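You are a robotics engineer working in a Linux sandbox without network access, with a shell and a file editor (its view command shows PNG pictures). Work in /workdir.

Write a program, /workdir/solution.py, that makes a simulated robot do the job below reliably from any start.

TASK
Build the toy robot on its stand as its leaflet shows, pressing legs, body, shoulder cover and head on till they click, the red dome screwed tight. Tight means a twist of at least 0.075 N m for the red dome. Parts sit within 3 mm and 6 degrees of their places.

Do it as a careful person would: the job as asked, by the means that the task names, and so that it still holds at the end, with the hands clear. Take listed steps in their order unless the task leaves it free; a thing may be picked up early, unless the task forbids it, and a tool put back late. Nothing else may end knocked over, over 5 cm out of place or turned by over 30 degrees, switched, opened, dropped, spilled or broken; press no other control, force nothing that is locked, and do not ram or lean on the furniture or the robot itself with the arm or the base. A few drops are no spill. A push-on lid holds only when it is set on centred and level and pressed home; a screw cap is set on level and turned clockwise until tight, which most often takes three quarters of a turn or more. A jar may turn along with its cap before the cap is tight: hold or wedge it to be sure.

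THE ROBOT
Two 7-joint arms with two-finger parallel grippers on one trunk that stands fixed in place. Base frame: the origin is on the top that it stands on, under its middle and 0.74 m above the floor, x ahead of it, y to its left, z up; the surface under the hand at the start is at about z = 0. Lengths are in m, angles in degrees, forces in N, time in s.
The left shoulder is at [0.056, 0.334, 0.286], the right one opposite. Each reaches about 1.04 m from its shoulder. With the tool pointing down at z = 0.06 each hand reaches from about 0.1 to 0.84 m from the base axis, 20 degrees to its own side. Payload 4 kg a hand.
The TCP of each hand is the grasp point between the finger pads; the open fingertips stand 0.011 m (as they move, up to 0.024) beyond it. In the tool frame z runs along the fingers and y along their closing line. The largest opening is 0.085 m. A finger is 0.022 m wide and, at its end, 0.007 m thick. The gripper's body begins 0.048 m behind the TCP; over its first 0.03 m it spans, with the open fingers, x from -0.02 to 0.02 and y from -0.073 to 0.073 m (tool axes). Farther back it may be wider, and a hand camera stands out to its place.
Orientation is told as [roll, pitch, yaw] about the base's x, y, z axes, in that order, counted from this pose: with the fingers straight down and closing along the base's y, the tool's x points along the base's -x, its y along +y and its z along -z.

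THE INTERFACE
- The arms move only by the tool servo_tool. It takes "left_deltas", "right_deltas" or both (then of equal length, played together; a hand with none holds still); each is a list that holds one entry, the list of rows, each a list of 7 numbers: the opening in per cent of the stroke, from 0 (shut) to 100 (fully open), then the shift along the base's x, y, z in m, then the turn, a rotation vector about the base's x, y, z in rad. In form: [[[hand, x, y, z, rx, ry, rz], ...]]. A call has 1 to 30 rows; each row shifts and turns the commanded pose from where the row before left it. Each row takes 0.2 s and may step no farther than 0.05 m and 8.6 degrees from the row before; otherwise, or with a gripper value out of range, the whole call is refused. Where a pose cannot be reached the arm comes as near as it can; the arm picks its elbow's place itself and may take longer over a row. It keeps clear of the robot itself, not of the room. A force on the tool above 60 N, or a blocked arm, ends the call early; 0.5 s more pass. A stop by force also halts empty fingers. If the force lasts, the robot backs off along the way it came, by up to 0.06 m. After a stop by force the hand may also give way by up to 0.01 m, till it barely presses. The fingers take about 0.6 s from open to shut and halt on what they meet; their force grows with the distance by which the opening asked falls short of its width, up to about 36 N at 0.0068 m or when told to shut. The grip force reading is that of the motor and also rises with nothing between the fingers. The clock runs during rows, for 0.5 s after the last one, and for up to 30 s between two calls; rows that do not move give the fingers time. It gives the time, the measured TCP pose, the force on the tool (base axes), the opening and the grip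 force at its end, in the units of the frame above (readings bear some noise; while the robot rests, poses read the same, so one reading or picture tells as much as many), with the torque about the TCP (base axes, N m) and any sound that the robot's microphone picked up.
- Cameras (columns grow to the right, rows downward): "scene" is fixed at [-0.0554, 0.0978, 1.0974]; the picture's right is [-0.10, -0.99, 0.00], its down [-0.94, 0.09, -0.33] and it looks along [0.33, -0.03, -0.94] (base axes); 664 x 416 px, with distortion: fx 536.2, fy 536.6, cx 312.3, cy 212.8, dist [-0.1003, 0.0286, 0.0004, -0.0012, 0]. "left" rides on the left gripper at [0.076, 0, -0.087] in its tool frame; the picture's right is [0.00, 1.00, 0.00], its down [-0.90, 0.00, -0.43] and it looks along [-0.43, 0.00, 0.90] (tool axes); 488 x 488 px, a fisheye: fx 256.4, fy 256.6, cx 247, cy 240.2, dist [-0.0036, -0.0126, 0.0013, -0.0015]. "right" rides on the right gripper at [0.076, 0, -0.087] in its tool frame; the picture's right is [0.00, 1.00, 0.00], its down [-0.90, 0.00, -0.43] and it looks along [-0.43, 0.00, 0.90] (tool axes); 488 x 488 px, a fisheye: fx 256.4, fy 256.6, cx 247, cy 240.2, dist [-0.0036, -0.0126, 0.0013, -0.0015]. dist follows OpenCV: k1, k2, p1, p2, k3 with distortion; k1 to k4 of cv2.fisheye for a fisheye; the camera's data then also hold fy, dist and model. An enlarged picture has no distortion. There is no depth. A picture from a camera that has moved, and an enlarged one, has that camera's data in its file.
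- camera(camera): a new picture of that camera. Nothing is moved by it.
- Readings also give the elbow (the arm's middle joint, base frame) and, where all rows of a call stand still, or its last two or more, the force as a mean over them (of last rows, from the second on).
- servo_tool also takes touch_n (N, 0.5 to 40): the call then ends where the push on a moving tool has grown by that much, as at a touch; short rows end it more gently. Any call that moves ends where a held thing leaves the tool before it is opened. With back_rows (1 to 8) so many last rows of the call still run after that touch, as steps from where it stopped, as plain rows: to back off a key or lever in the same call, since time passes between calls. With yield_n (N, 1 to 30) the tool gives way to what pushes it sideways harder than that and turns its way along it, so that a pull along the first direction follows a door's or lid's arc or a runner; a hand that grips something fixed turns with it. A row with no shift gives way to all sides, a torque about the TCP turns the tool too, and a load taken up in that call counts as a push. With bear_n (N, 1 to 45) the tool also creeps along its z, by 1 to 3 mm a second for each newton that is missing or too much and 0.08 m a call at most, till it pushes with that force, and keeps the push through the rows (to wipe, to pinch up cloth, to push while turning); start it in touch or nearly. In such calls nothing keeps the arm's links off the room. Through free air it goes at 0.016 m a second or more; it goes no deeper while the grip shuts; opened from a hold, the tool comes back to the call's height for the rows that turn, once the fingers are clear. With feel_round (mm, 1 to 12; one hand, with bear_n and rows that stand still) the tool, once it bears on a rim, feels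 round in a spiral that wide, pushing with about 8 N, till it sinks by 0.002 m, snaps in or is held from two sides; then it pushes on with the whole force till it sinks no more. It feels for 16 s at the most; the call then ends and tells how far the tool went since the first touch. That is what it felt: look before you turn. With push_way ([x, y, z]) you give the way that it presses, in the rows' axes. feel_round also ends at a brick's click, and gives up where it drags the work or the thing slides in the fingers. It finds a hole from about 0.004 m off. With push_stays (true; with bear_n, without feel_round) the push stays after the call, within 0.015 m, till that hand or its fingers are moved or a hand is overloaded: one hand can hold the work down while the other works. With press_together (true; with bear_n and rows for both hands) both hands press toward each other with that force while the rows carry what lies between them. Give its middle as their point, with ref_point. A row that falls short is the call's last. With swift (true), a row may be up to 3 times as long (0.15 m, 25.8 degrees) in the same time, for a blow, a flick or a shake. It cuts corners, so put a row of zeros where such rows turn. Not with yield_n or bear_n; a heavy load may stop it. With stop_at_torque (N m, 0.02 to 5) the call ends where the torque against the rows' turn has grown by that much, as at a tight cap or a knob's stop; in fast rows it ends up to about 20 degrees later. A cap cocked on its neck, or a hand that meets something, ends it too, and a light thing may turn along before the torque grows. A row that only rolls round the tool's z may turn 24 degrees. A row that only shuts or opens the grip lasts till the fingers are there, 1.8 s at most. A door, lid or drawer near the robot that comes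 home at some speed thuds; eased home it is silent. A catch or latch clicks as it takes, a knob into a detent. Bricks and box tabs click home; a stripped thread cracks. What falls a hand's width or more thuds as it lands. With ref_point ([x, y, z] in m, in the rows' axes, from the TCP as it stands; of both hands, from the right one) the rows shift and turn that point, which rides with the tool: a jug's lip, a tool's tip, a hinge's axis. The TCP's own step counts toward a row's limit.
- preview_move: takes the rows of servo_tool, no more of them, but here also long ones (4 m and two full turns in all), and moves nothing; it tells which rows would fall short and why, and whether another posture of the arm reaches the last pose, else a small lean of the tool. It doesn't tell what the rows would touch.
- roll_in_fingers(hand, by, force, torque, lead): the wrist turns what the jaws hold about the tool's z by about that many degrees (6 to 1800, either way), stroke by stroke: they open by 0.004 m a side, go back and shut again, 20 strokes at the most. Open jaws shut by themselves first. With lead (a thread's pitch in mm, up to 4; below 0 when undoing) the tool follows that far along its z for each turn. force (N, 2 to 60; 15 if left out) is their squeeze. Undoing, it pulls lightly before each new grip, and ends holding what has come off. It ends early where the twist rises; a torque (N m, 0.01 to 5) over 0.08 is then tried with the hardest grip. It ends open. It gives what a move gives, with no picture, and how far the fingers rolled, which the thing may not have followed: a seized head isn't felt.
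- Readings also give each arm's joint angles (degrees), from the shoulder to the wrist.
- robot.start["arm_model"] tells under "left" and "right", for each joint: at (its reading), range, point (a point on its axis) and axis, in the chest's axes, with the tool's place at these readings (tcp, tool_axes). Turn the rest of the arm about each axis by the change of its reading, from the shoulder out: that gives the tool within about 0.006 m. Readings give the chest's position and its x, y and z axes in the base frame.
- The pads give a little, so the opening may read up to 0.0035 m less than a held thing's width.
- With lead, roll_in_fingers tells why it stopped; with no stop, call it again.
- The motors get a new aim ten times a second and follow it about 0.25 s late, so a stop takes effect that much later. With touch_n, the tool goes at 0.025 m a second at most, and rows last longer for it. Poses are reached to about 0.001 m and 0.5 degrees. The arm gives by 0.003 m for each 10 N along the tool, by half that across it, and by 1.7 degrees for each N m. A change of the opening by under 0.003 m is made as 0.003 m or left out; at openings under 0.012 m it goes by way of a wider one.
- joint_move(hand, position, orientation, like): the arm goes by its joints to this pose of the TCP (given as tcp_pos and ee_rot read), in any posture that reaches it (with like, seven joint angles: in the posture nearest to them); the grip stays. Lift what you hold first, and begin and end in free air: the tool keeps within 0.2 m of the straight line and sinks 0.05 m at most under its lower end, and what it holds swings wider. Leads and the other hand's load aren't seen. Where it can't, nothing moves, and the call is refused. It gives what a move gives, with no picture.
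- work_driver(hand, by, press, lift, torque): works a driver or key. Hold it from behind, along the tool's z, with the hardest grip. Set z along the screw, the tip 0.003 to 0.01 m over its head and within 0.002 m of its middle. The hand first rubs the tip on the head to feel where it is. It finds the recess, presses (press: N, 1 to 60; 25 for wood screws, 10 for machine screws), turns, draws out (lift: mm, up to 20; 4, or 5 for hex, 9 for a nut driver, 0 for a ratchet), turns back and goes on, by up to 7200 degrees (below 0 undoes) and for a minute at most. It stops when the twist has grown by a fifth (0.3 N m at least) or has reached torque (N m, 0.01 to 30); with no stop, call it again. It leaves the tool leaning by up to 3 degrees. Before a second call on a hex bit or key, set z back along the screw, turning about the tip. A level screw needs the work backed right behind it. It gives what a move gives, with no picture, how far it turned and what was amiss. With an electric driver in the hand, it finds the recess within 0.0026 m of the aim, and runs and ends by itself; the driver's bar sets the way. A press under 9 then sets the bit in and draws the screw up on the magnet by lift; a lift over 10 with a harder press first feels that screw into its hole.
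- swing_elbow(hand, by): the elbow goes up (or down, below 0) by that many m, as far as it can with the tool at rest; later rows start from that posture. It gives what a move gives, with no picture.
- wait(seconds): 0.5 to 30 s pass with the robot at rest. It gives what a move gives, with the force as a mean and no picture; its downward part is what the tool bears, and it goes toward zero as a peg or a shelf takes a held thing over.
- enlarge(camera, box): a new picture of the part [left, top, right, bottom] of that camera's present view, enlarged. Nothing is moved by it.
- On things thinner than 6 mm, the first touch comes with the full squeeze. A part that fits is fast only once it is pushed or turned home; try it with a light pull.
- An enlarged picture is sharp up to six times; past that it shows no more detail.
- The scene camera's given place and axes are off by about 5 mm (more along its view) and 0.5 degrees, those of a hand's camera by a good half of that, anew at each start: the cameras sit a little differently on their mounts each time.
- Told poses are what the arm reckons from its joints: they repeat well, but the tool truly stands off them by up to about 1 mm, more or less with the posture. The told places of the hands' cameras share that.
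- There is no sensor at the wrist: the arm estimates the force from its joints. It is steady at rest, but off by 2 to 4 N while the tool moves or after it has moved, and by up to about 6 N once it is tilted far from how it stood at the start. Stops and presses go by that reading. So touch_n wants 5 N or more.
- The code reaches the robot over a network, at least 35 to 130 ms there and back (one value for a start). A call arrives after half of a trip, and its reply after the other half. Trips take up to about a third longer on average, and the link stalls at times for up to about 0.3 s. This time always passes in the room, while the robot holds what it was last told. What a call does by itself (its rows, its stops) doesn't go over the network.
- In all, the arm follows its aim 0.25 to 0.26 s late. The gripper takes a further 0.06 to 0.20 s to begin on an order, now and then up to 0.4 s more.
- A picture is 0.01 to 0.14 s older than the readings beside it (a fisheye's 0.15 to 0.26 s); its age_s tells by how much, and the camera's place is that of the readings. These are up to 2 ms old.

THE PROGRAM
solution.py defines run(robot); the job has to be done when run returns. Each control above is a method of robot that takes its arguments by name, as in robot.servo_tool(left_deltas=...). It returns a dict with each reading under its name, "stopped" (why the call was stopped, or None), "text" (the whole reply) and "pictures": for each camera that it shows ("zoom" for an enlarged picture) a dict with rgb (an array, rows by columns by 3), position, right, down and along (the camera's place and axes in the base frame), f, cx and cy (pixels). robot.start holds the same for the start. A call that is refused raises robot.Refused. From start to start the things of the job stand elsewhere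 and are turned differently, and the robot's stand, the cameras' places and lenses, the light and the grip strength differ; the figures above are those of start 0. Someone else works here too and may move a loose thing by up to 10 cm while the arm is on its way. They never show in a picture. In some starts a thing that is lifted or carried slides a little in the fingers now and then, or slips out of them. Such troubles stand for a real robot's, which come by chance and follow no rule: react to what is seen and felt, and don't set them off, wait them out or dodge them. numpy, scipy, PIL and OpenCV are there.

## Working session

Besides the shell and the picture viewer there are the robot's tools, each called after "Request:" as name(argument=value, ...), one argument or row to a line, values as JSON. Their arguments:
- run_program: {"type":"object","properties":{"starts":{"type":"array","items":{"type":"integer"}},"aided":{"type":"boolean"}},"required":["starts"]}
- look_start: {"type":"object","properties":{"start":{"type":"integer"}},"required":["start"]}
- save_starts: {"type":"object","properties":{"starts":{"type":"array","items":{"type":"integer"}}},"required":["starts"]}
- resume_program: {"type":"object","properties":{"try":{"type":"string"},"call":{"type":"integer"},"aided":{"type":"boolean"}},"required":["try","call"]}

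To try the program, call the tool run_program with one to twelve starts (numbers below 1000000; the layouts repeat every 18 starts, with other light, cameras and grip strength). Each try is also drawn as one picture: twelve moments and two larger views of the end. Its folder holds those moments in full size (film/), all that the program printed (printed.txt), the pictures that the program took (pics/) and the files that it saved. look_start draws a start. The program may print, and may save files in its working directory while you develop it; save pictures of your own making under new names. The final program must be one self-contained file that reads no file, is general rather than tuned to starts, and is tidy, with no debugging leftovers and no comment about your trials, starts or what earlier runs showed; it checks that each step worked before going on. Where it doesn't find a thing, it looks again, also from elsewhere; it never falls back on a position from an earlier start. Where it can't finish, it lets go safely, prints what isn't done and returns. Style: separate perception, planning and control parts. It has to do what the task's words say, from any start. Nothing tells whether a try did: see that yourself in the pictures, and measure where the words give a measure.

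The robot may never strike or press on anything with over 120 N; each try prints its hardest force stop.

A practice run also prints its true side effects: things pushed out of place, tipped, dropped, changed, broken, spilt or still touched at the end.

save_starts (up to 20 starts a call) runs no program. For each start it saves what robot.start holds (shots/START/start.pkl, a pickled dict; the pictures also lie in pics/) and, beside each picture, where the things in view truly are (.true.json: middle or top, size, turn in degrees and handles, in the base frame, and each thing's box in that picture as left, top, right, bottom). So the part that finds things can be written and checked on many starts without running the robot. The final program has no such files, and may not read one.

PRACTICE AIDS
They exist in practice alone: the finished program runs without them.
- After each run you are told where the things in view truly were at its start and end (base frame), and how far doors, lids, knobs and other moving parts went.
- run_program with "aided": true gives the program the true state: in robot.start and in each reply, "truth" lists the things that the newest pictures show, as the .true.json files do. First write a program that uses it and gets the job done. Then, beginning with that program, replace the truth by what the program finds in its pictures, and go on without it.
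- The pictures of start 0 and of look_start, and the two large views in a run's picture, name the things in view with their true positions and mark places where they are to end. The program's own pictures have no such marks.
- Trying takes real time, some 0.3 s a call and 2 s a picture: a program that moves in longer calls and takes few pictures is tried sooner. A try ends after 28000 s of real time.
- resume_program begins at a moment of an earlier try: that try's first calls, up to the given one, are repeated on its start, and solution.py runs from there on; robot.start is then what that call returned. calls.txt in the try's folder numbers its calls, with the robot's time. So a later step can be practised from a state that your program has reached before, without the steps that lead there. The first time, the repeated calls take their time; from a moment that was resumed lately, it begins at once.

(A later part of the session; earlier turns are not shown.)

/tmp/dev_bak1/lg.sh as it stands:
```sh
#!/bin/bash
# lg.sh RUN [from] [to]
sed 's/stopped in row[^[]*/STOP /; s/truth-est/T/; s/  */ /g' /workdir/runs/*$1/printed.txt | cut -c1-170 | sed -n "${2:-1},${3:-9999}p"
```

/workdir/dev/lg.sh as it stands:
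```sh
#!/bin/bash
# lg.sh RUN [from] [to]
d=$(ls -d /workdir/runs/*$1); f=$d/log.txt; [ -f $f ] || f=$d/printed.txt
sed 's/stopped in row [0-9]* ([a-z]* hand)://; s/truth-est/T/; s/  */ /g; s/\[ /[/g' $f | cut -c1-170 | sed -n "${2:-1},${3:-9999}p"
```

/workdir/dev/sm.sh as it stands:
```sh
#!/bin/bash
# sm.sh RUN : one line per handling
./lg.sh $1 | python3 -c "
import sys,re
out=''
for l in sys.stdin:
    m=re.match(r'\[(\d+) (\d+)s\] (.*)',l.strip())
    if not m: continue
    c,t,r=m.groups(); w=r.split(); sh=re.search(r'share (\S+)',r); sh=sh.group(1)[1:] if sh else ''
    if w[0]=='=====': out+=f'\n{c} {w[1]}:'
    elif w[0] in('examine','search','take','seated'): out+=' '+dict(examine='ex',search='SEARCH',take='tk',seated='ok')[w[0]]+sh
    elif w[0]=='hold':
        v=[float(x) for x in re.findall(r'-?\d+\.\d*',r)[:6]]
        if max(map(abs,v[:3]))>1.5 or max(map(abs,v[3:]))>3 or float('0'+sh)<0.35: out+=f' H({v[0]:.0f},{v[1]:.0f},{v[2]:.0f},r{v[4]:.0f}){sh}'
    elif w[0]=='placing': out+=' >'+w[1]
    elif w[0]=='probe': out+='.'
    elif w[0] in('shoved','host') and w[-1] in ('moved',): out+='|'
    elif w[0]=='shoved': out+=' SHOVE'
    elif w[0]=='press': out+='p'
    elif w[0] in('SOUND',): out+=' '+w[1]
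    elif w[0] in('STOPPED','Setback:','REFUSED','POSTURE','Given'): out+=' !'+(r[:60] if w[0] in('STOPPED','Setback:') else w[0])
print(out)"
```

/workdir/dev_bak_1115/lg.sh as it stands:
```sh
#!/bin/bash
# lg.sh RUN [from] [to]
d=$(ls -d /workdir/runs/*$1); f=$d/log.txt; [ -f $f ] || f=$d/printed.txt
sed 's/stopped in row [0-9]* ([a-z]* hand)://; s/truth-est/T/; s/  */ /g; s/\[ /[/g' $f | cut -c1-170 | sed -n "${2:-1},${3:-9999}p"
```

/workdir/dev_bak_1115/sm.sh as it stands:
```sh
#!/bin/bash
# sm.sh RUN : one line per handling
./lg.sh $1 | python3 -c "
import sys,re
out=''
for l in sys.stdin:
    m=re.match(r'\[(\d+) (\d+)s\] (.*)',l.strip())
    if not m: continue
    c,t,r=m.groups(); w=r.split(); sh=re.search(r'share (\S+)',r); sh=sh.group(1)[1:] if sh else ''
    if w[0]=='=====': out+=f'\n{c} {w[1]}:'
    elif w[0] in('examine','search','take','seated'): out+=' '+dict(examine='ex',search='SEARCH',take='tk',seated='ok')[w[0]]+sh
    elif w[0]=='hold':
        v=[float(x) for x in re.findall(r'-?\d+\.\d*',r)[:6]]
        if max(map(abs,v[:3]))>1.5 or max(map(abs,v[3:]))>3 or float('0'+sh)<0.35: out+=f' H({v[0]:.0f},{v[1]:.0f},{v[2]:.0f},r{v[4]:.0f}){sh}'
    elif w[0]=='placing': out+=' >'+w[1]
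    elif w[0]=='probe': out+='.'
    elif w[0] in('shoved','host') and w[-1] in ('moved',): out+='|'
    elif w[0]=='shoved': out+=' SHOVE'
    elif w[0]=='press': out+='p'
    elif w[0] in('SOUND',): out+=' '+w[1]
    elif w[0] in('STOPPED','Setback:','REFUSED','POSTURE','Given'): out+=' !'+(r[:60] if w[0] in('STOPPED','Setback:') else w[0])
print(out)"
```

```bash
cd /workdir/dev; ./sm.sh 046_start238 | tail -12; ./sm.sh 046_start241 | sed -n 6,40p; ./sm.sh 046_start245 | grep -n arm; ./sm.sh 046_start242 | tail -5;  ./sm.sh 046_start244 | grep panel
```

```text
1012 arm: ex.67 tk.64 >post H(-2,-1,2,r-4).86 !REFUSED >table !Setback: the arm slid in the fingers
1068 arm: ex.67 tk.64 >post.
1119 arm: ex.68 tk.64 >body. ok.67
1177 collar: ex.73 tk.75 >cover. ok.71
1234 head: ex.65 tk.67 >cover............ >table H(0,0,7,r-3).87 !Setback: the head slid in the fingers >table !Setback: the head does not go in
1481 head: ex.45 ok.62 ok.64 ok.57
1513 head: ex.64 tk.67 >cover H(0,-0,0,r0).17 H(-0,1,-0,r0).19 snap. !Setback: the head is stuck
1570 head: ex.40 ok.65 ok.62 ok.08
1607 collar: ex.29 SEARCH.23 ex.13 SEARCH.22 ex.28 SEARCH.34 ex.20 !Setback: no collar was found that can be gripped
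1822 collar: SEARCH.00 SEARCH.20 ex.23 SEARCH.34 ex.17 !Setback: no collar was found that can be gripped
2010 collar: SEARCH.33 ex.02 !POSTURE !POSTURE SEARCH.25 ex.23 SEARCH.34 ex.20 !Setback: no collar was found that can be gripped
2231 collar: SEARCH.00 SEARCH.24 ex.23 SEARCH.38 ex.20 !Setback: no collar was found that can be gripped !Given
486 hip: ex.73 tk.72 >leg. ok.73
543 body: ex.65 tk.75 !REFUSED !REFUSED !REFUSED !REFUSED !REFUSED !REFUSED !REFUSED !REFUSED !Setback: the body cannot be put anywhere !REFUSED !REFUSED !REFUSED !REFUSED !Setback: the body cannot be put anywhere !REFUSED !REFUSED !REFUSED !REFUSED !Setback: the body cannot be put anywhere !Setback: the body cannot be put anywhere
585 body: ex.67 ex.67 tk.75 !REFUSED !REFUSED !REFUSED !REFUSED !REFUSED !REFUSED !REFUSED !REFUSED !Setback: the body cannot be put anywhere !REFUSED !REFUSED !REFUSED !REFUSED !Setback: the body cannot be put anywhere !REFUSED !REFUSED !REFUSED !REFUSED !Setback: the body cannot be put anywhere !REFUSED !REFUSED !REFUSED !REFUSED !REFUSED !REFUSED !REFUSED !REFUSED !REFUSED !REFUSED !REFUSED !REFUSED !REFUSED !REFUSED !REFUSED !REFUSED !REFUSED !REFUSED !REFUSED !REFUSED !REFUSED !REFUSED !REFUSED !REFUSED !Setback: the body cannot be put anywhere
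641 body: ex.15 SEARCH.59 ex.72 tk.64 >hip H(-1,1,-0,r-4).90.. snapp ok.77
803 battery: ex.69 tk.69 >body. ok.71
862 battery: ex.50 tk.71 >body. ok.70
922 panel: ex.79 tk.78 >body. ok.60
983 cover: ex.70 tk.74 >table !Setback: the cover cannot be put anywhere
1028 cover: ex.75 tk.70 >body H(0,2,0,r-0).94. snapp ok.66
1092 arm: ex.67 tk.70 >table
1132 arm: ex.67 tk.66 >post.
1183 arm: ex.68 tk.65 >body H(-0,-2,-0,r-0).92. ok.69
1244 arm: ex.53 tk.67 >table
1287 arm: ex.73 tk.63 >post.
1335 arm: ex.63 tk.61 >body. ok.64
1394 collar: ex.72 tk.82 >cover. ok.53
1458 head: ex.71 tk.60 >cover. snapp ok.71
1529 dome: ex.61 tk.59 >head H(0,-2,0,r-0).98. !STOPPED the twist at the wrist rose to the torque asked for  !STOPPED the twist at the wrist rose to the torque asked for  ok.60 tk.72
1629 antenna: ex.45 tk.33 !Setback: the antenna lies another way than it seemed
1649 antenna: ex.61 tk.65 >head H(-1,2,-0,r0).61. ok.53
1708 antenna: ex.52 tk.48 !Setback: the antenna lies another way than it seemed
1727 antenna: ex.59 tk.57 !REFUSED >head H(-0,-2,-0,r-0).30. ok.50
1793 stand: ex.35 ok.62 ok.70 ok.62 ok.63
14:914 arm: ex.61 tk.59 >table H(1,-2,1,r1).91
15:954 arm: ex.65 tk.56 >post.
16:1004 arm: ex.64 tk.62 >body. ok.64
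17:1064 arm: ex.62 tk.67 >table
18:1106 arm: ex.68 tk.68 !REFUSED !REFUSED !REFUSED !REFUSED !REFUSED !REFUSED !REFUSED !REFUSED !Setback: the arm cannot be put anywhere !REFUSED !REFUSED !REFUSED !REFUSED !Setback: the arm cannot be put anywhere !REFUSED !REFUSED !REFUSED !REFUSED !Setback: the arm cannot be put anywhere !Setback: the arm cannot be put anywhere
19:1143 arm: ex.68 ex.72 tk.65 >post........p
20:1315 arm: ex.67 tk.63 >body.. ok.68
1457 antenna: ex.38 tk.30 !Setback: the antenna lies another way than it seemed
1476 antenna: ex.58 tk.66 >head. ok.61
1533 antenna: ex.45 tk.41 !Setback: the antenna lies another way than it seemed
1552 antenna: ex.65 tk.69 >head. ok.58
1611 stand: ex.43 ok.56 ok.63 ok.55 !POSTURE !POSTURE !POSTURE ok.51
730 panel: ex.67 tk.62 !REFUSED >slot.
794 panel: ex.69 tk.72 >body...... thud !Setback: the panel is stuck
928 panel: ex.44 ok.54 ok.59
952 panel: ex.14 SEARCH.70 ex.76 tk.59 >table
1018 panel: ex.72 tk.74 >body H(2,-1,1,r-0).99. ok.60
```

```bash
cd /workdir/dev; cat e_plan.py
```

```text
# ======================================================================================================================
# Planning: how a part gets from where it lies to its seat
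# ======================================================================================================================

ROOM = Boxes.join([TABLE, WALL_AND_SHELF, SIDE_WALL, MAST])
PARKING = {'left': np.radians([-70, 21, 0, 81, 0, 78, -90]), 'right': np.radians([-42, 8, 0, 108, 0, 64, 48])}
VIEWING = (turn(EZ, np.arange(0.0, 360, 30))[:, None] @ turn(EX, np.array([0.0, -20, 20]))[:, None, None]
           @ turn(EY, np.array([0.0, -20, 20, -40]))[:, None, None, None]).reshape(-1, 3, 3) @ TOOL_DOWN
SHOVING = np.concatenate([VIEWING, turn(EZ, np.arange(0.0, 360, 20)) @ turn(EY, -58.0) @ TOOL_DOWN])
UNSEEN_HEIGHTS = ((0.0, 0.11), (0.49, 0.2), (0.54, 0.3))
STANDOFF, HOVER, REGRASP, DEAD_END = 0.07, 0.04, 2.2, 100.0


class Bench:
    """What stands on the table, what has been felt there or is astray, and the corners of what was looked over."""

    def __init__(self):
        self.things, self.clutter, self.bumps, self.astray = [], NOTHING, NOTHING, []
        self.low = self.high = np.zeros(2)

    def of_kind(self, kind):
        return [thing for thing in self.things if thing.kind == kind]

    def others(self, *without):
        return [thing for thing in self.things if thing not in without]

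    def obstacles(self, *without):
        sides = [(-1.5, self.low[1] - 0.06), (self.high[1] + 0.06, 1.5)] if self.of_kind('leaflet') else [(-1.5, 1.5)]
        unseen = Boxes.spanning(*[(x, 0.7, *side, 0.0, z) for side in sides for x, z in UNSEEN_HEIGHTS])
        return Boxes.join([ROOM, unseen, self.clutter, boxes_of(self.others(*without))])

    def free_spots(self, part, count=24):
        """The level spots with the most room for a part."""
        spots = lattice((0.12, self.low[1] + 0.05), (0.46, self.high[1] - 0.05), 0.015).reshape(-1, 3)
        ring = 0.5 * part.shape.size * turn(EZ, np.arange(0.0, 360, 45)) @ EX
        heights = top_heights(spots[:, None] + ring, plates_of(self.things))
        spots = (spots + heights[:, :1] * EZ)[np.ptp(heights, axis=1) < MM]
        taken = [solids_of(self.others(part)), self.clutter, self.bumps, boxes_of(self.astray).grown(0.1)]
        room = Boxes.join(taken).clearance(spots + 0.015 * EZ)
        worth = np.where(room > 0.5 * part.shape.size + 0.004, np.minimum(room, 0.08), -np.inf)
        worth, kept = worth - 0.03 * np.linalg.norm(spots - part.middle, axis=1), []
        while len(kept) < count and np.isfinite(worth).any():
            kept.append(spots[worth.argmax()])
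            worth[np.linalg.norm(spots - kept[-1], axis=1) < 0.04] = -np.inf
        return np.reshape(kept, (-1, 3))


class Seat:
    """A place for a part on its hosts; a part that sits on two lies in line with them."""

    def __init__(self, joint, place, hosts):
        self.joint, self.place, self.hosts = joint, place, hosts

    @property
    def mouths(self):
        return np.array([carry(host.pose @ self.place, [self.joint.mouth])[0] for host in self.hosts])

    @property
    def pose(self):
        """The level pose straight under the mouths, which is the one to aim at even if the hosts lean."""
        mouths, across = self.mouths, (self.hosts[0].pose @ self.place)[:3, 0]
        if len(mouths) > 1:
            across = (mouths[1] - mouths[0]) * np.sign((mouths[1] - mouths[0]) @ across)
        R = turn(EZ, heading(across))
        return pose(R, mouths.mean(0) - R @ self.joint.mouth)

    @property
    def overhang(self):
        """The level way that leads the part away from the host."""
        return self.pose[:3, :3] @ self.joint.aside

    def holds(self, part):
        return apart(part.shape, part.pose, self.pose) < 0.0035

    def offset(self, part):
        """Where the part's peg is, from the mouth."""
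        return carry(part.shape.likest(part.pose, self.pose), [self.joint.peg])[0] - self.mouths.mean(0)

    def has_caught(self, part):
        """Whether the part has gone some way into a tight seat, about as it should."""
        x, y, z = self.offset(part)
        return (not self.joint.drop and np.hypot(x, y) < 0.004 and -self.joint.entry - 0.003 < z < -0.001
                and angle(inverse(self.pose) @ part.shape.likest(part.pose, self.pose)) < 15)

    def taken(self, kind, bench, *without):
        """Whether a part of this kind sits there."""
        peg = carry(self.pose, [self.joint.peg])[0]
        return any(np.linalg.norm((carry(thing.pose, [self.joint.peg])[0] - peg)[:2]) < 0.006
                   for thing in bench.of_kind(kind) if thing not in without)


def seats_on(kind, joint, hosts):
    groups = [hosts] if kind == 'hip' else [[host] for host in hosts]
    return [Seat(joint, place, group) for group in groups for place in joint.places]


@functools.cache
def jaw_boxes(width):
    """The room that the fingers take as they close on a thing of this width."""
    wide = finger_boxes(width + PLAY)
    return Boxes.join([finger_boxes(width)[:2], wide[:4], wide[4:].grown(1.5 * MM)])


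def penalty(gaps, least, ample):
    return np.where(gaps < least, np.inf, ramp(gaps, ample, least))


def hand_costs(tools, widths, obstacles, strict=1.0):
    """What it costs to have the hand at each tool pose, for its tilt and for tight room."""
    tilts, widths = slant(-tools[..., :3, 2]), np.broadcast_to(widths, tools.shape[:-2])
    costs = np.where((tilts < 95) & (tools[..., 2, 3] > 0), (tilts / 55) ** 2, np.inf)
    for width in np.unique(widths):
        chosen = np.isfinite(costs) & (widths == width)
        costs[chosen] += penalty(jaw_boxes(width).at(tools[chosen]).gap(obstacles, 0.005), 0.0015 * strict, 0.005)
    chosen = np.isfinite(costs)
    costs[chosen] += penalty(PALM.at(tools[chosen]).gap(obstacles, 0.016), 0.002 + 0.004 * strict, 0.016)
    return costs


class Arm:
    """One arm as the planner sees it, with the other one parked."""

    def __init__(self, side, chains):
        other = next(name for name in chains if name != side)
        self.side, self.chain = side, chains[side]
        self.partner = chains[other].boxes(PARKING[other])

    def postures(self, tools, obstacles):
        """The postures that reach the tool poses with the arm clear: the index of the pose, the posture, its cost."""
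        index, q, awkward = self.chain.postures(tools)
        costs = 1.5 * awkward + penalty(self.chain.room(q, Boxes.join([obstacles, self.partner])), 0.008, 0.03)
        body = Boxes.join([self.partner, self.chain.column.grown(0.015)])
        costs += penalty(PALM.at(tools).gap(body), 0.005, 0.02)[index]
        keep = costs < 3.0
        return index[keep], q[keep], costs[keep]

    def costs(self, tools):
        index, _, costs = self.postures(tools, ROOM)
        least = np.full(len(tools), np.inf)
        np.minimum.at(least, index, costs)
        return least

    def viewpoint(self, thing, bearing, distance, obstacles, others, near):
        """The cost and the posture for a good look down at a thing from about this bearing."""
        swing, steep, farther = (v.ravel() for v in np.meshgrid([0, -25, 25, -50, 50], [36, 24, 48, 10], [1, 1.3, 1.7]))
        sights = -turn(EZ, 1.0 * bearing + swing) @ turn(EY, 1.0 * steep) @ EZ
        eyes = thing.middle - sights * distance * farther[:, None]
        probes = thing.middle + 0.6 * (thing.hull - thing.middle)
        hidden = np.array([others.hide(probes[probes[:, 2] >= thing.middle[2]], eye).mean() for eye in eyes])
        seen = sights @ (VIEWING @ CAMERA_AXES)
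        x, y = np.moveaxis(seen[..., :2] / np.maximum(seen[..., 2:], 0.01), -1, 0)
        framed = (np.abs(x) < 0.3) & (-0.5 < y) & (y < 0.22)
        costs = (np.abs(swing) / 30 + np.abs(steep - 36) / 18 + 2 * (farther - 1) + 4 * hidden
                 + slant(-VIEWING[:, None, :, 2]) / 50 + np.where(framed, 0, np.inf))
        order = np.argsort(costs, axis=None)[:np.isfinite(costs).sum()]
        for batch in np.array_split(order, len(order) // 120):
            turned, eye = np.unravel_index(batch, costs.shape)
            tools = pose(VIEWING[turned], eyes[eye] - VIEWING[turned] @ CAMERA_PLACE)
            clear = hand_boxes(STROKE).at(tools).gap(Boxes.join([obstacles, self.partner]), 0.03) > 0.022
            index, postures, awkward = self.postures(tools[clear], obstacles)
            totals = costs.ravel()[batch[clear][index]] + awkward + 0.25 * np.abs(postures - near).max(1)
            if (awkward < 1.2).any():
                return totals.min(), postures[totals.argmin()]
        return np.inf, None

    def entrance(self, tool, shifts, hand, obstacles, near):
        """The posture at the first shift of the tool pose, if the hand can go straight from that to each shift."""
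        ways = [shifted(tool, np.linspace(0, 1, 8)[1:, None] * shift) for shift in shifts]
        everything = Boxes.join([obstacles, self.partner, self.chain.column])
        if hand.at(np.concatenate(ways)).gap(everything, 0.002).min() < 0.0:
            return None
        _, postures, costs = self.postures(tool[None], obstacles)
        for q in postures[np.argsort(costs + 0.08 * np.abs(postures - near).sum(1))][:4]:
            paths = [self.chain.follow(q, way) for way in ways]
            if all(path is not None and self.chain.room(path, obstacles).min() > 0.005 for path in paths):
                return paths[0][-1]
        return None


class Berth:
    """A pose in which a part is taken or left; `costs` rates it by arm, drop, likeness, grasp and half turn."""

    def __init__(self, shape, T, obstacles, arms, seat=None, toll=0.0):
        self.shape, self.seat, self.toll, self.onward, self.lies = shape, seat, toll, DEAD_END, shape.likenesses()
        self.drops = np.linspace(0, seat.joint.drop, 1 + int(seat.joint.drop / 0.0066)) if seat else np.zeros(1)
        self.poses = shifted(T @ self.lies, self.drops[:, None, None] * EZ)
        grasps = grasps_of(shape)
        holds = grasps.tools[:, None] @ HALF_TURN
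        tools = self.poses[:, :, None, None] @ holds
        costs = hand_costs(tools, grasps.widths[:, None], obstacles)
        costs += self.surcharges(holds, grasps.centres, grasps.spreads)
        widths = np.broadcast_to(grasps.widths[:, None], costs.shape)
        for rise in (0.015, 0.035, 0.06) if arms[0] else ():
            free = np.isfinite(costs)
            raised = hand_costs(shifted(tools[free], rise * EZ), widths[free], obstacles, 0.0)
            costs[free] += np.where(np.isfinite(raised), 0, np.inf)
        self.costs = np.array([costs + self.arm_costs(arm, tools, costs, grasps.groups) if arm else costs + 0.3
                               for arm in arms])

    def surcharges(self, holds, centres, spreads):
        """What a drop costs, a hold that the push into the seat would twist or tip, and one that spoils the view."""
        if self.seat is None:
            return np.zeros(self.poses.shape[:2] + holds.shape[:2])
        poses, joint = self.poses[:, :, None, None], self.seat.joint
        tools = poses @ holds
        levers = carry(poses, centres[:, None, None])[..., 0, :] - carry(self.seat.pose, [joint.peg])
        twists = np.abs((np.cross(levers, EZ) * tools[..., :3, 1]).sum(-1)) / spreads[:, None]
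        tipping = np.linalg.norm(levers[..., :2], axis=-1) / 0.02 * joint.clicks
        sights = unit(carry(tools, [CAMERA_PLACE]) - carry(poses, [self.shape.middle]))[..., 0, :]
        blind = 0.6 * ramp(slant(sights), 25, 10) + 1.5 * ramp(sights @ self.seat.overhang, -0.002, -0.006)
        costs = 50 * self.drops[:, None, None, None] + 0.3 * twists + tipping ** 2 + blind
        if joint.screws:
            upright = (slant(-holds[..., :3, 2]) < 6) & (np.linalg.norm(holds[..., :2, 3], axis=-1) < 0.002)
            costs += np.where(upright, 0.0, 2 * REGRASP)
        return costs

    @staticmethod
    def arm_costs(arm, tools, costs, groups):
        """The arm's costs, worked out once for all holds that turn the tool alike."""
        _, likeness, grasp, half = np.indices(costs.shape, sparse=True)
        keys = np.broadcast_to((likeness * (groups.max() + 1) + groups[grasp]) * 2 + half, costs.shape)
        order = np.argsort(costs, axis=None)[:np.isfinite(costs).sum()]
        used, first = np.unique(keys.ravel()[order], return_index=True)
        table = np.full(keys.max() + 1, np.inf)
        table[used] = arm.costs(tools.reshape(-1, 4, 4)[order[first]])
        return table[keys]

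    @property
    def leaving(self):
        return self.costs.min((1, 2))

    @property
    def taking(self):
        return self.costs[:, 0].min(1) + grasps_of(self.shape).flaws[:, None]

    def strike(self, side, grasp, half, likeness=slice(None)):
        """Rules out a hold that has failed a closer check, and doubts those that turn the tool alike."""
        groups, costs = grasps_of(self.shape).groups, self.costs[side % len(self.costs)]
        costs[:, likeness, groups == groups[grasp], half] += 0.7
        costs[:, likeness, grasp, half] = np.inf


def grounded(shape, T):
    """The pose in which the shape, turned as in T, touches the table at the origin."""
    corners = shape.hull @ T[:3, :3].T
    return pose(T[:3, :3], -corners.mean(0) * (1 - EZ) - corners[:, 2].min() * EZ)


class Placing(NamedTuple):
    """Where to leave a part: the seat if any, its pose in that, how far above it is let go, the posture over it."""
    seat: Seat
    lie: np.ndarray
    drop: float
    posture: np.ndarray = None

    @property
    def pose(self):
        return self.seat.pose @ self.lie if self.seat else self.lie


class Pick(NamedTuple):
    """How to take a part: its pose, the tool's pose in it, the posture from which the hand goes in, where it goes."""
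    arm: Arm
    pose: np.ndarray
    grasp: int
    half: int
    hold: np.ndarray
    posture: np.ndarray
    placing: Placing = None


class Itinerary:
    """The cheapest ways of a part to one of the seats, by way of a holder or the table where it needs another grip."""

    def __init__(self, bench, arms, part, seats, regrasp, failed=()):
        self.bench, self.arms, self.part, self.grasps = bench, arms, part, grasps_of(part.shape)
        self.obstacles, self.regrasp, self.checks, shape = bench.obstacles(part), regrasp, 250, part.shape
        self.failed = [(arms.index(pick.arm), pick.grasp, pick.half) for pick in failed]
        self.goals = [self.berth(seat.pose, seat) for seat in seats]
        holder = HOLDERS.get(part.kind)
        boards = [board for board in bench.things if holder and board.kind == holder.host and board.share]
        holders = seats_on(part.kind, holder, boards) if holder else []
        self.stops = [self.berth(seat.pose, seat) for seat in holders
                      if not seat.taken(part.kind, bench, part) and self.fits(seat)]
        for T, margin in shape.rests:
            rolls = not shape.turns and abs(T[2, 2]) < 0.99
            if margin > 9:
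                self.stops.append(Berth(shape, T, TABLE, [None], toll=1.4 * max(ramp(margin, 25, 10), rolls)))
        self.last_resort = Berth(shape, grounded(shape, part.pose), TABLE, [None])
        self.rate()

    def berth(self, T, seat=None):
        """The berth at a pose, without the holds that have failed before."""
        berth = Berth(self.part.shape, T, self.obstacles, self.arms, seat)
        for hold in self.failed:
            berth.strike(*hold)
        return berth

    def fits(self, seat):
        others = Boxes.join([boxes_of(self.bench.others(self.part, *seat.hosts)), self.bench.clutter])
        return self.part.shape.boxes.at(seat.pose).gap(others) > 0.002

    def rate(self):
        """Works out what remains to be paid after each stop, and with each arm, grasp and half turn."""
        berths, taking = self.goals + self.stops, [stop.taking + stop.toll * self.regrasp for stop in self.stops]
        leaving = np.broadcast_arrays(*[berth.leaving for berth in berths], np.zeros((len(self.arms), 1, 1)))[:-1]
        onward = np.r_[np.zeros(len(self.goals)), np.full(len(self.stops), DEAD_END)]
        for _ in range(4):
            totals = leaving + onward[:, None, None, None]
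            self.remaining, self.next = totals.min(0), totals.argmin(0)
            onward[len(self.goals):] = [min(self.regrasp + (each + self.remaining).min(), DEAD_END) for each in taking]
        for berth, value in zip(berths, onward):
            berth.onward = value

    def totals(self, berth):
        """What the whole way from a berth costs, by arm, likeness, grasp and half turn."""
        return berth.costs[:, 0] + (self.grasps.flaws[:, None] + self.remaining)[:, None]

    def pick(self, T, postures, active, bound=DEAD_END):
        """The best way to take the part from a pose that has been checked all the way to a seat, or None."""
        start, switching = self.berth(T), [arm.side != active for arm in self.arms]
        while self.checks > 0:
            totals = self.totals(start) + 0.4 * np.reshape(switching, (-1, 1, 1, 1))
            if totals.min() > bound:
                break
            self.checks -= 1
            side, likeness, grasp, half = np.unravel_index(totals.argmin(), totals.shape)
            arm, T, hold = self.arms[side], start.poses[0, likeness], self.grasps.tools[grasp] @ HALF_TURN[half]
            tool, berth = T @ hold, (self.goals + self.stops)[self.next[side, grasp, half]]
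            posture = arm.entrance(tool, [-STANDOFF * tool[:3, 2], STANDOFF * EZ], self.hand(grasp), self.obstacles,
                                   postures[arm.side])
            if posture is None:
                start.strike(side, grasp, half, likeness)
                continue
            pick = Pick(arm, T, grasp, half, hold, posture)
            placing = next(self.placings(pick, [berth], 1.0), None)
            if placing and self.leads_on(pick, placing, berth, postures):
                return pick._replace(placing=placing)
            berth.strike(side, grasp, half)
            self.rate()
        return None

    def hand(self, grasp):
        return Boxes.join([jaw_boxes(self.grasps.widths[grasp]), PALM])

    def leads_on(self, pick, placing, berth, postures):
        """Whether the part can be carried to its placing and, if that is only a stop, be taken on from there."""
        arm, loaded = pick.arm, Boxes.join([self.hand(pick.grasp), self.part.shape.boxes.at(inverse(pick.hold))])
        router = Router(arm.chain, Boxes.join([self.obstacles, arm.partner]), loaded, [pick.posture, placing.posture])
        return router.route() and (berth in self.goals or self.pick(
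            placing.pose, postures | {arm.side: placing.posture}, arm.side, berth.onward - self.regrasp + 2.0))

    def destination(self, pick, aside):
        """Where to bring the part as it is really held: as planned if that still goes; aside is on the table."""
        berths = [berth for berth in self.goals + self.stops if not (aside and berth.seat)]
        planned = None if aside else self.checked(pick, pick.placing, 0.0)
        return planned or next(itertools.chain(self.placings(pick, berths, 0.0),
                                               self.placings(pick, [self.last_resort], 0.0)), None)

    def placings(self, pick, berths, strict):
        """The ways to leave the part in one of the berths, the best first."""
        grasps, grasp, hold, options = self.grasps, pick.grasp, pick.hold, []
        for berth in berths:
            obstacles = self.obstacles if berth.seat else TABLE
            costs = hand_costs(berth.poses @ hold, grasps.widths[grasp], obstacles, strict)
            costs += berth.surcharges(hold[None, None], grasps.centres[[grasp]], grasps.spreads[[grasp]])[..., 0, 0]
            if berth.seat:
                costs += pick.arm.costs((berth.poses @ hold).reshape(-1, 4, 4)).reshape(costs.shape)
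            order = np.argsort(costs, axis=None)[:min(np.isfinite(costs).sum(), 4 if berth.seat else 1)]
            options += [(costs.flat[k] + berth.onward, berth, *np.unravel_index(k, costs.shape)) for k in order]
        for _, berth, drop, likeness in sorted(options, key=lambda option: option[0]):
            T = berth.poses[0, likeness]
            lies = [berth.lies[likeness]] if berth.seat else self.on_table(berth, T, pick.arm, grasp, hold, strict)
            yield from filter(None, (self.checked(pick, Placing(berth.seat, lie, berth.drops[drop]), strict)
                                     for lie in lies))

    def checked(self, pick, placing, strict):
        """The placing with its posture if the hand can get in and out, else None."""
        tool, hand = shifted(placing.pose, placing.drop * EZ) @ pick.hold, self.hand(pick.grasp)
        shifts = [HOVER * EZ, -STANDOFF * tool[:3, 2]]
        if placing.seat:
            out, aside = (placing.seat.joint.entry - placing.drop) * EZ, placing.seat.overhang
            shifts = [out + aside + HOVER * EZ, out + 0.008 * EZ, shifts[1]]
        posture = pick.arm.entrance(tool, shifts, hand.grown((strict - 1) * MM), self.obstacles, pick.posture)
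        return None if posture is None else placing._replace(posture=posture)

    def on_table(self, berth, rest, arm, grasp, hold, strict):
        """Poses on free spots in which the part can be left so and then be taken with a better grip."""
        grasps = self.grasps
        moves = pose(turn(EZ, np.arange(0.0, 360, 30)), self.bench.free_spots(self.part)[:, None]).reshape(-1, 4, 4)
        costs = hand_costs(moves @ rest @ hold, grasps.widths[grasp], self.obstacles, strict)
        moves, costs = moves[np.argsort(costs)[:120]], np.sort(costs)[:120]
        costs += arm.costs(moves @ rest @ hold)
        totals = self.totals(berth)
        ceiling, onward = totals.min() + 2.0, np.full(len(moves), np.inf if strict else DEAD_END)
        for _ in range(6):
            side, likeness, then, half = best = np.unravel_index(totals.argmin(), totals.shape)
            if totals[best] < ceiling:
                tools = moves @ berth.poses[0, likeness] @ grasps.tools[then] @ HALF_TURN[half]
                onward = np.minimum(onward, hand_costs(tools, grasps.widths[then], self.obstacles)
                                    + self.arms[side].costs(tools) + totals[best] - berth.costs[0, 0][best[1:]])
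            totals[side, :, grasps.groups == grasps.groups[then]] = np.inf
        order = np.argsort(costs + onward)[:4]
        return moves[order[np.isfinite(costs + onward)[order]]] @ rest


class Shove(NamedTuple):
    """A push with the shut fingers: the tool's pose behind the part, the way, the posture from which it goes in."""
    arm: Arm
    tool: np.ndarray
    way: np.ndarray
    posture: np.ndarray


def promising_slides(itinerary):
    """The clear slides of a part that let it be gripped or bring it nearer to a free spot, the best first."""
    part, spots = itinerary.part, itinerary.bench.free_spots(itinerary.part)
    ways = np.concatenate([length * turn(EZ, np.arange(0.0, 360, 20)) @ EX for length in (0.02, 0.04, 0.06)])
    tracks = shifted(part.pose, np.linspace(0, 1, 7)[:, None, None] * ways + 0.003 * EZ)
    gaps = part.shape.boxes.at(tracks).gap(itinerary.obstacles, 0.001)
    ways, spots = ways[gaps.min(0) > gaps[0] - 0.0015], spots[spots[:, 0] > 0.2] - part.middle
    before, after = np.linalg.norm(spots, axis=1), np.linalg.norm(spots - ways[:, None], axis=2)
    costs = np.minimum([itinerary.totals(itinerary.berth(shifted(part.pose, way))).min() for way in ways], DEAD_END)
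    costs -= 40 * (before.min(initial=1) - after.min(1, initial=1))
    return ways[np.argsort(costs)[:np.sum(costs < DEAD_END - 0.4)]]


def shove_for(itinerary, postures):
    """A push that slides a hemmed-in part to where the fingers have more room for it, or None."""
    part, obstacles, hand = itinerary.part, itinerary.obstacles, hand_boxes(0.0)
    tips = carry(part.pose, [part.shape.weight]) - tip_reach(0.0) * SHOVING[:, :, 2]
    tips[:, 2] = part.hull[:, 2].min() + 0.004 - carry(pose(SHOVING), hand.corners())[..., 2].min(1)
    entering = Boxes.join(hand.at(pose(p=-back * EZ)) for back in (0.0, 0.02, 0.04))
    for way in promising_slides(itinerary):
        tools = pose(SHOVING, tips - np.arange(0.01, 0.08, 0.002)[:, None, None] * unit(way))
        tools = tools[(entering.at(tools).gap(part.boxes, 0.004) > 0.003).argmax(0), np.arange(len(SHOVING))]
        way = way + 0.004 * unit(way)
        room = hand_costs(tools, 0.0, obstacles) + hand_costs(shifted(tools, way), 0.0, obstacles)
        tools, room = tools[np.isfinite(room)], room[np.isfinite(room)]
        costs = np.array([room + arm.costs(tools) for arm in itinerary.arms])
        for k in np.argsort(costs, axis=None)[:min(np.isfinite(costs).sum(), 10)]:
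            arm, tool = itinerary.arms[k // len(tools)], tools[k % len(tools)]
            posture = arm.entrance(tool, [-STANDOFF * tool[:3, 2], way], hand, obstacles, postures[arm.side])
            if posture is not None:
                return Shove(arm, tool, way, posture)
    return None


class Doubt:
    """The odds of where a hole lies about the place where it is seen; they spread most along the line of sight."""

    SPOTS = lattice((-0.005, -0.005), (0.0051, 0.0051), 0.0002)

    def __init__(self):
        self.odds = self.missed = np.ones(self.SPOTS.shape[:2])

    def renew(self, sight):
        """Starts from a new look; what was felt before still counts, but less."""
        along = unit(sight * (1 - EZ))
        distances = np.hypot(self.SPOTS @ along / (1.1 * MM), self.SPOTS @ np.cross(EZ, along) / (0.6 * MM))
        self.odds, self.missed = (1 + distances ** 2 / 4) ** -3, self.missed ** 0.7

    def likeliest(self):
        return self.SPOTS.reshape(-1, 3)[cv2.GaussianBlur(self.odds * self.missed, (0, 0), 2.0).argmax()]

    def rule_out(self, *spots):
        distances = np.min([np.linalg.norm((self.SPOTS - spot)[..., :2], axis=-1) for spot in spots], 0)
        self.missed = self.missed * (0.05 + 0.95 * ramp(distances, 0.35 * MM, 0.75 * MM))
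```

```bash
cd /workdir/dev; cat f_hand.py; ./lg.sh 046_start241 | awk '{n=substr($1,2)+0; if(n>=560&&n<=590)print}' | cut -c1-220 | uniq | head -20; grep REFUSED /workdir/runs/046_start241/log.txt | cut -c1-330 | sed -n '1p;9p;25p;40p'; grep REFUSED /workdir/runs/046_start245/log.txt | cut -c1-330 | sed -n '1p;9p;15p'
```

```text
# ======================================================================================================================
# Control: one arm with its gripper and camera
# ======================================================================================================================

class Setback(Exception):
    """A step did not go as planned."""


class Refusal(Setback):
    """The robot would not make a move."""


class Slip(Setback):
    """The load has left the fingers."""


class Astray(Setback):
    """Something is not where it should be."""


TROUBLES = (Setback, ValueError, IndexError, ArithmeticError)


def rows_between(start, goal, pace):
    """Equal steps from one tool pose straight to another."""
    shift, spin = goal[:3, 3] - start[:3, 3], rotvec(goal[:3, :3] @ start[:3, :3].T)
    count = int(max(np.linalg.norm(shift) / pace, np.linalg.norm(spin) / 0.12)) + 1
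    return [np.r_[shift, spin] / count] * count


class Hand:
    """Sends the calls for one arm; the newest readings are shared by both."""

    def __init__(self, robot, side, readings):
        self.robot, self.side, self.readings = robot, side, readings
        self.chain = Chain(robot.start['arm_model'][side], robot.start['chest position'])
        self.lens, self.mount = robot.start['pictures'][side], Mount()
        self.opening, self.load, self.hold, self.imprint, self.idle = STROKE, None, np.eye(4), None, 0.0

    def call(self, control, **arguments):
        try:
            reply = control(**arguments)
        except self.robot.Refused as why:
            raise Refusal(str(why)) from why
        self.readings.update(reply)
        if self.load:
            self.load.fast |= 'snap' in str(reply.get('heard'))
            self.load.pose = self.tool @ inverse(self.hold)
            if self.width < 0.0012 or 'left the tool' in str(reply.get('stopped')):
                part, self.load = self.load, None
                part.pose, part.share = shifted(part.pose, -part.hull[:, 2].min() * EZ), 0.0
                raise Slip(f'the {part.kind} slipped out of the fingers')
        return reply

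    def reading(self, name):
        return np.array(self.readings[f'{self.side}_{name}'], float)

    @property
    def posture(self):
        return np.radians(self.reading('joint angles'))

    @property
    def tool(self):
        R = Rotation.from_euler('xyz', self.reading('ee_rot'), degrees=True).as_matrix()
        return pose(R @ TOOL_DOWN, self.reading('tcp_pos'))

    @property
    def width(self):
        return float(self.reading('width'))

    @property
    def cargo(self):
        """The room that the load takes, in the tool frame."""
        return self.load.shape.boxes.at(inverse(self.hold)) if self.load else NOTHING

    @property
    def boxes(self):
        return Boxes.join([hand_boxes(self.width), self.cargo])

    @property
    def mask(self):
        """The parts of the hand that stand in the camera's way, in the tool frame."""
        return Boxes.join([finger_boxes(self.width), PALM[:2]]).grown(1.5 * MM)

    def past_load(self, view):
        """A view from the hand's present place, for the things behind its load."""
        return view.behind(self.cargo.grown(0.7 * MM).at(self.tool))

    def holds_at(self, T):
        """Takes note that the load has the pose T."""
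        self.load.pose, self.hold = T, inverse(T) @ self.tool

    def rest(self):
        self.call(self.robot.wait, seconds=0.5)
        self.idle = self.reading('contact_force')[2]

    def play(self, steps, **options):
        """Plays rows of shifts and turns with the present opening."""
        rows = [[float(np.clip(100 * self.opening / STROKE, 0, 100))] + [float(v) for v in step] for step in steps]
        for first in range(0, len(rows), 30):
            reply = self.call(self.robot.servo_tool, **{self.side + '_deltas': [rows[first:first + 30]]}, **options)
            if reply['stopped']:
                break
        return reply

    def glide(self, goal, pace=0.03, **options):
        """Goes straight to a tool pose, by at most the pace in each row."""
        return self.play(rows_between(self.tool, goal, pace), **options)

    def approach(self, goal, back, gaps, pace=0.005, touch_n=15):
        """Nears a pose along a line and mends its aim at each of the gaps to it; tells whether it met nothing."""
        return not any(self.glide(shifted(goal, gap * back), pace, touch_n=touch_n)['stopped'] for gap in gaps)

    def press(self, force):
        """Presses down and takes the push back again; gives the tool's pose under the push."""
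        self.play(np.zeros((10, 6)), bear_n=force, push_way=[0, 0, -1])
        lowest = self.tool
        note('press', force, self.reading('contact_force'), self.reading('wrist_torque'))
        for _ in range(4):
            push = self.reading('contact_force')[2] - self.idle
            if push > 5:
                self.play(np.outer((1, 0, 0), (0, 0, 0.18 * MM * push, 0, 0, 0)))
                note('eased', (self.tool - lowest)[:3, 3] / MM, self.reading('contact_force'), self.idle)
        return lowest

    def set_opening(self, opening):
        self.opening = opening
        return self.play([np.zeros(6)])

    def swing(self, posture):
        """Goes by the joints to a posture; tells whether the arm took about that one."""
        goal = self.chain.forward(posture[None])[2][0]
        turned = Rotation.from_matrix(goal[:3, :3] @ TOOL_DOWN).as_euler('xyz', degrees=True)
        try:
            reply = self.call(self.robot.joint_move, hand=self.side, position=goal[:3, 3].tolist(),
                              orientation=turned.tolist(), like=np.degrees(posture).tolist())
        except Refusal:
            note('REFUSED', np.degrees(self.posture).round(), np.degrees(posture).round(), goal[:3, 3])
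            return self.trace(posture)
        if reply['stopped']:
            raise Setback(f'the {self.side} arm was stopped on its way')
        if np.abs(self.posture - posture).max() > np.radians(20):  # dev
            note('POSTURE OFF', np.degrees(self.posture).round(), np.degrees(posture).round())
        return np.abs(self.posture - posture).max() < np.radians(20)

    def trace(self, posture):
        """Leads the tool along the way that a move by the joints would take, for as long as the arm keeps to that."""
        way = np.linspace(self.posture, posture, int(np.abs(posture - self.posture).sum() / 0.06) + 2)
        if way[0, 5] < np.radians(5) or way[-1, 5] < np.radians(15):
            return False
        tools = self.chain.forward(way)[2]
        for first in range(1, len(way), 6):
            poses = [self.tool, *tools[first:first + 6]]
            if self.play([row for a, b in zip(poses, poses[1:]) for row in rows_between(a, b, 0.04)])['stopped']:
                raise Setback(f'the {self.side} arm was stopped on its way')
            note('trace', (self.tool - poses[-1])[:3, 3] * 1000, np.degrees(self.posture - way[first:first + 6][-1]).round())
            if (np.linalg.norm((self.tool - poses[-1])[:3, 3]) > 0.005
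                    or np.abs(self.posture - way[first:first + 6][-1]).max() > np.radians(25)):
                return False
        return True

    def lens_box(self, low, high):
        """The box in the fisheye picture that is enlarged to this window of the image plane."""
        corners = np.array([[(x, y) for x in (low[0], high[0])] for y in (low[1], high[1])])
        radius = np.maximum(np.linalg.norm(corners, axis=-1, keepdims=True), 1e-9)
        bend = np.arctan(radius)
        bend = bend * (1 + sum(k * bend ** (2 * n + 2) for n, k in enumerate(self.lens['dist'])))
        u, v = np.moveaxis(corners / radius * bend * self.lens['f'] + (self.lens['cx'], self.lens['cy']), -1, 0)
        box = np.round([u[:, 0].max() - 1, v[0].max() - 1, u[:, 1].min() + 1, v[1].min() + 1])
        return np.clip(box, 0, self.lens['rgb'].shape[0]).astype(int).tolist()

    def photograph(self, middle, half, tiles=1):
        """A view of a square window of the image plane, put together from tiles by tiles enlarged pictures."""
        corner, side, pictures = np.array(middle) - half, 2 * half / tiles, []
        for place in itertools.product(range(tiles), repeat=2):
            box = self.lens_box(corner + side * (np.array(place) - 0.02), corner + side * (np.array(place) + 1.02))
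            pictures.append(self.call(self.robot.enlarge, camera=self.side, box=box)['pictures']['zoom'])
        picture = stitch(pictures, corner, 2 * half) if tiles > 1 else pictures[0]
        return View(picture, self.mount, self.mask.at(self.tool))

    def look_at(self, points):
        """A view that takes in the points."""
        self.rest()
        local = (carry(inverse(self.tool), points) - CAMERA_PLACE) @ CAMERA_AXES
        plane = np.clip(local[:, :2] / np.maximum(local[:, 2:], 0.01), -0.9, 0.9)
        half = min(max(np.ptp(plane, axis=0).max() / 2 + 0.06, 0.17), 0.8)
        return self.photograph((plane.min(0) + plane.max(0)) / 2, half, 1 + int(half > 0.5))
[563 824s] take body 56 3 [-0.7 -1.4 0.23] [-0.59 0.19 -0.15] share 0.75 T [1.73 1.35 0.3 ] tilt 84 yaw -21.0 left tilt 40 w 70
[568 832s] gripped 0.0701 0.07 [-0.29 -0.54 -0.53] [-0.04 0.05 0.42]
[573 834s] hold body 57 [0.53 -0.58 0.53] [0.01 -0. -0.01] share 0.55 T [1.67 0.2 -0.42] tilt 84 yaw -20.0
[576 845s] REFUSED [-101. 27. -57. 94. -98. -4. 119.] [-76. 20. -36. 96. -58. 36. 89.] [0.6 0.63 0.41]
[576 845s] REFUSED [-101. 27. -57. 94. -98. -4. 119.] [-64. 18. -28. 97. -38. 54. 74.] [0.54 0.51 0.34]
[576 845s] REFUSED [-101. 27. -57. 94. -98. -4. 119.] [-78. 27. -15. 81. -56. 35. 82.] [0.48 0.9 0.42]
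[576 845s] REFUSED [-101. 27. -57. 94. -98. -4. 119.] [-74. 27. -28. 87. -56. 35. 70.] [0.59 0.74 0.4 ]
[577 847s] REFUSED [-106. 31. -68. 92. -102. -11. 127.] [-104. 51. 1. 96. -73. 47. -46.] [0.13 0.92 0.07]
[577 847s] REFUSED [-106. 31. -68. 92. -102. -11. 127.] [-95. 39. -34. 69. -63. 37. 78.] [0.45 0.99 0.47]
[577 847s] REFUSED [-106. 31. -68. 92. -102. -11. 127.] [-44. 42. 41. 57. -45. 90. 17.] [0.43 0.81 0.29]
[577 847s] Setback: the body cannot be put anywhere
[578 850s] REFUSED [-107. 32. -73. 90. -105. -16. 133.] [-105. 46. 4. 94. -66. 53. -54.] [0.1 0.92 0.12]
[578 850s] REFUSED [-107. 32. -73. 90. -105. -16. 133.] [-96. 40. -36. 68. -65. 35. 81.] [0.45 1. 0.49]
[578 850s] REFUSED [-107. 32. -73. 90. -105. -16. 133.] [-90. 38. -27. 75. -69. 25. 71.] [0.43 1.02 0.41]
[578 850s] Setback: the body cannot be put anywhere
[579 853s] REFUSED [-108. 34. -77. 88. -108. -19. 137.] [-105. 46. 4. 94. -66. 53. -54.] [0.1 0.92 0.12]
[579 853s] REFUSED [-108. 34. -77. 88. -108. -19. 137.] [-73. 29. -23. 87. -55. 15. 81.] [0.54 0.88 0.38]
[579 853s] REFUSED [-108. 34. -77. 88. -108. -19. 137.] [-90. 39. -28. 74. -70. 23. 73.] [0.44 1.03 0.43]
[579 853s] Setback: the body cannot be put anywhere
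[585 868s] Setback: the body cannot be put anywhere
[406 586s] REFUSED [-94.  24. -65.  95.  18.  86. -39.] [-133.   81.    0.  141.  -54.   63. -147.] [0.23 0.48 0.12]
[577 847s] REFUSED [-106.   31.  -68.   92. -102.  -11.  127.] [-44.  42.  41.  57. -45.  90.  17.] [0.43 0.81 0.29]
[633 953s] REFUSED [ -93.   44.  -61.   84. -126.  -31.  -22.] [-81.  35. -16.  77. -77.  21.  39.] [0.45 1.02 0.42]
[635 958s] REFUSED [ -94.   44.  -64.   80. -128.  -36.  -19.] [-78.  30. -12.  80. -87.  23. -48.] [0.45 1.   0.46]
[541 876s] REFUSED [-107.   49.    2.   85.  -74.   62.  127.] [ -40.   14.    0.  115.   -0.   50. -153.] [0.33 0.55 0.18]
[1137 1816s] REFUSED [-81.   8.   4. 108.  99. -26. -62.] [-80.  26.   2.  73.  44.  35.  16.] [0.04 1.06 0.45]
[1139 1823s] REFUSED [-80.   6.   6. 104. 110. -28. -74.] [-93.  27.   3.  86.  33.  29.  24.] [-0.09  1.    0.32]
```

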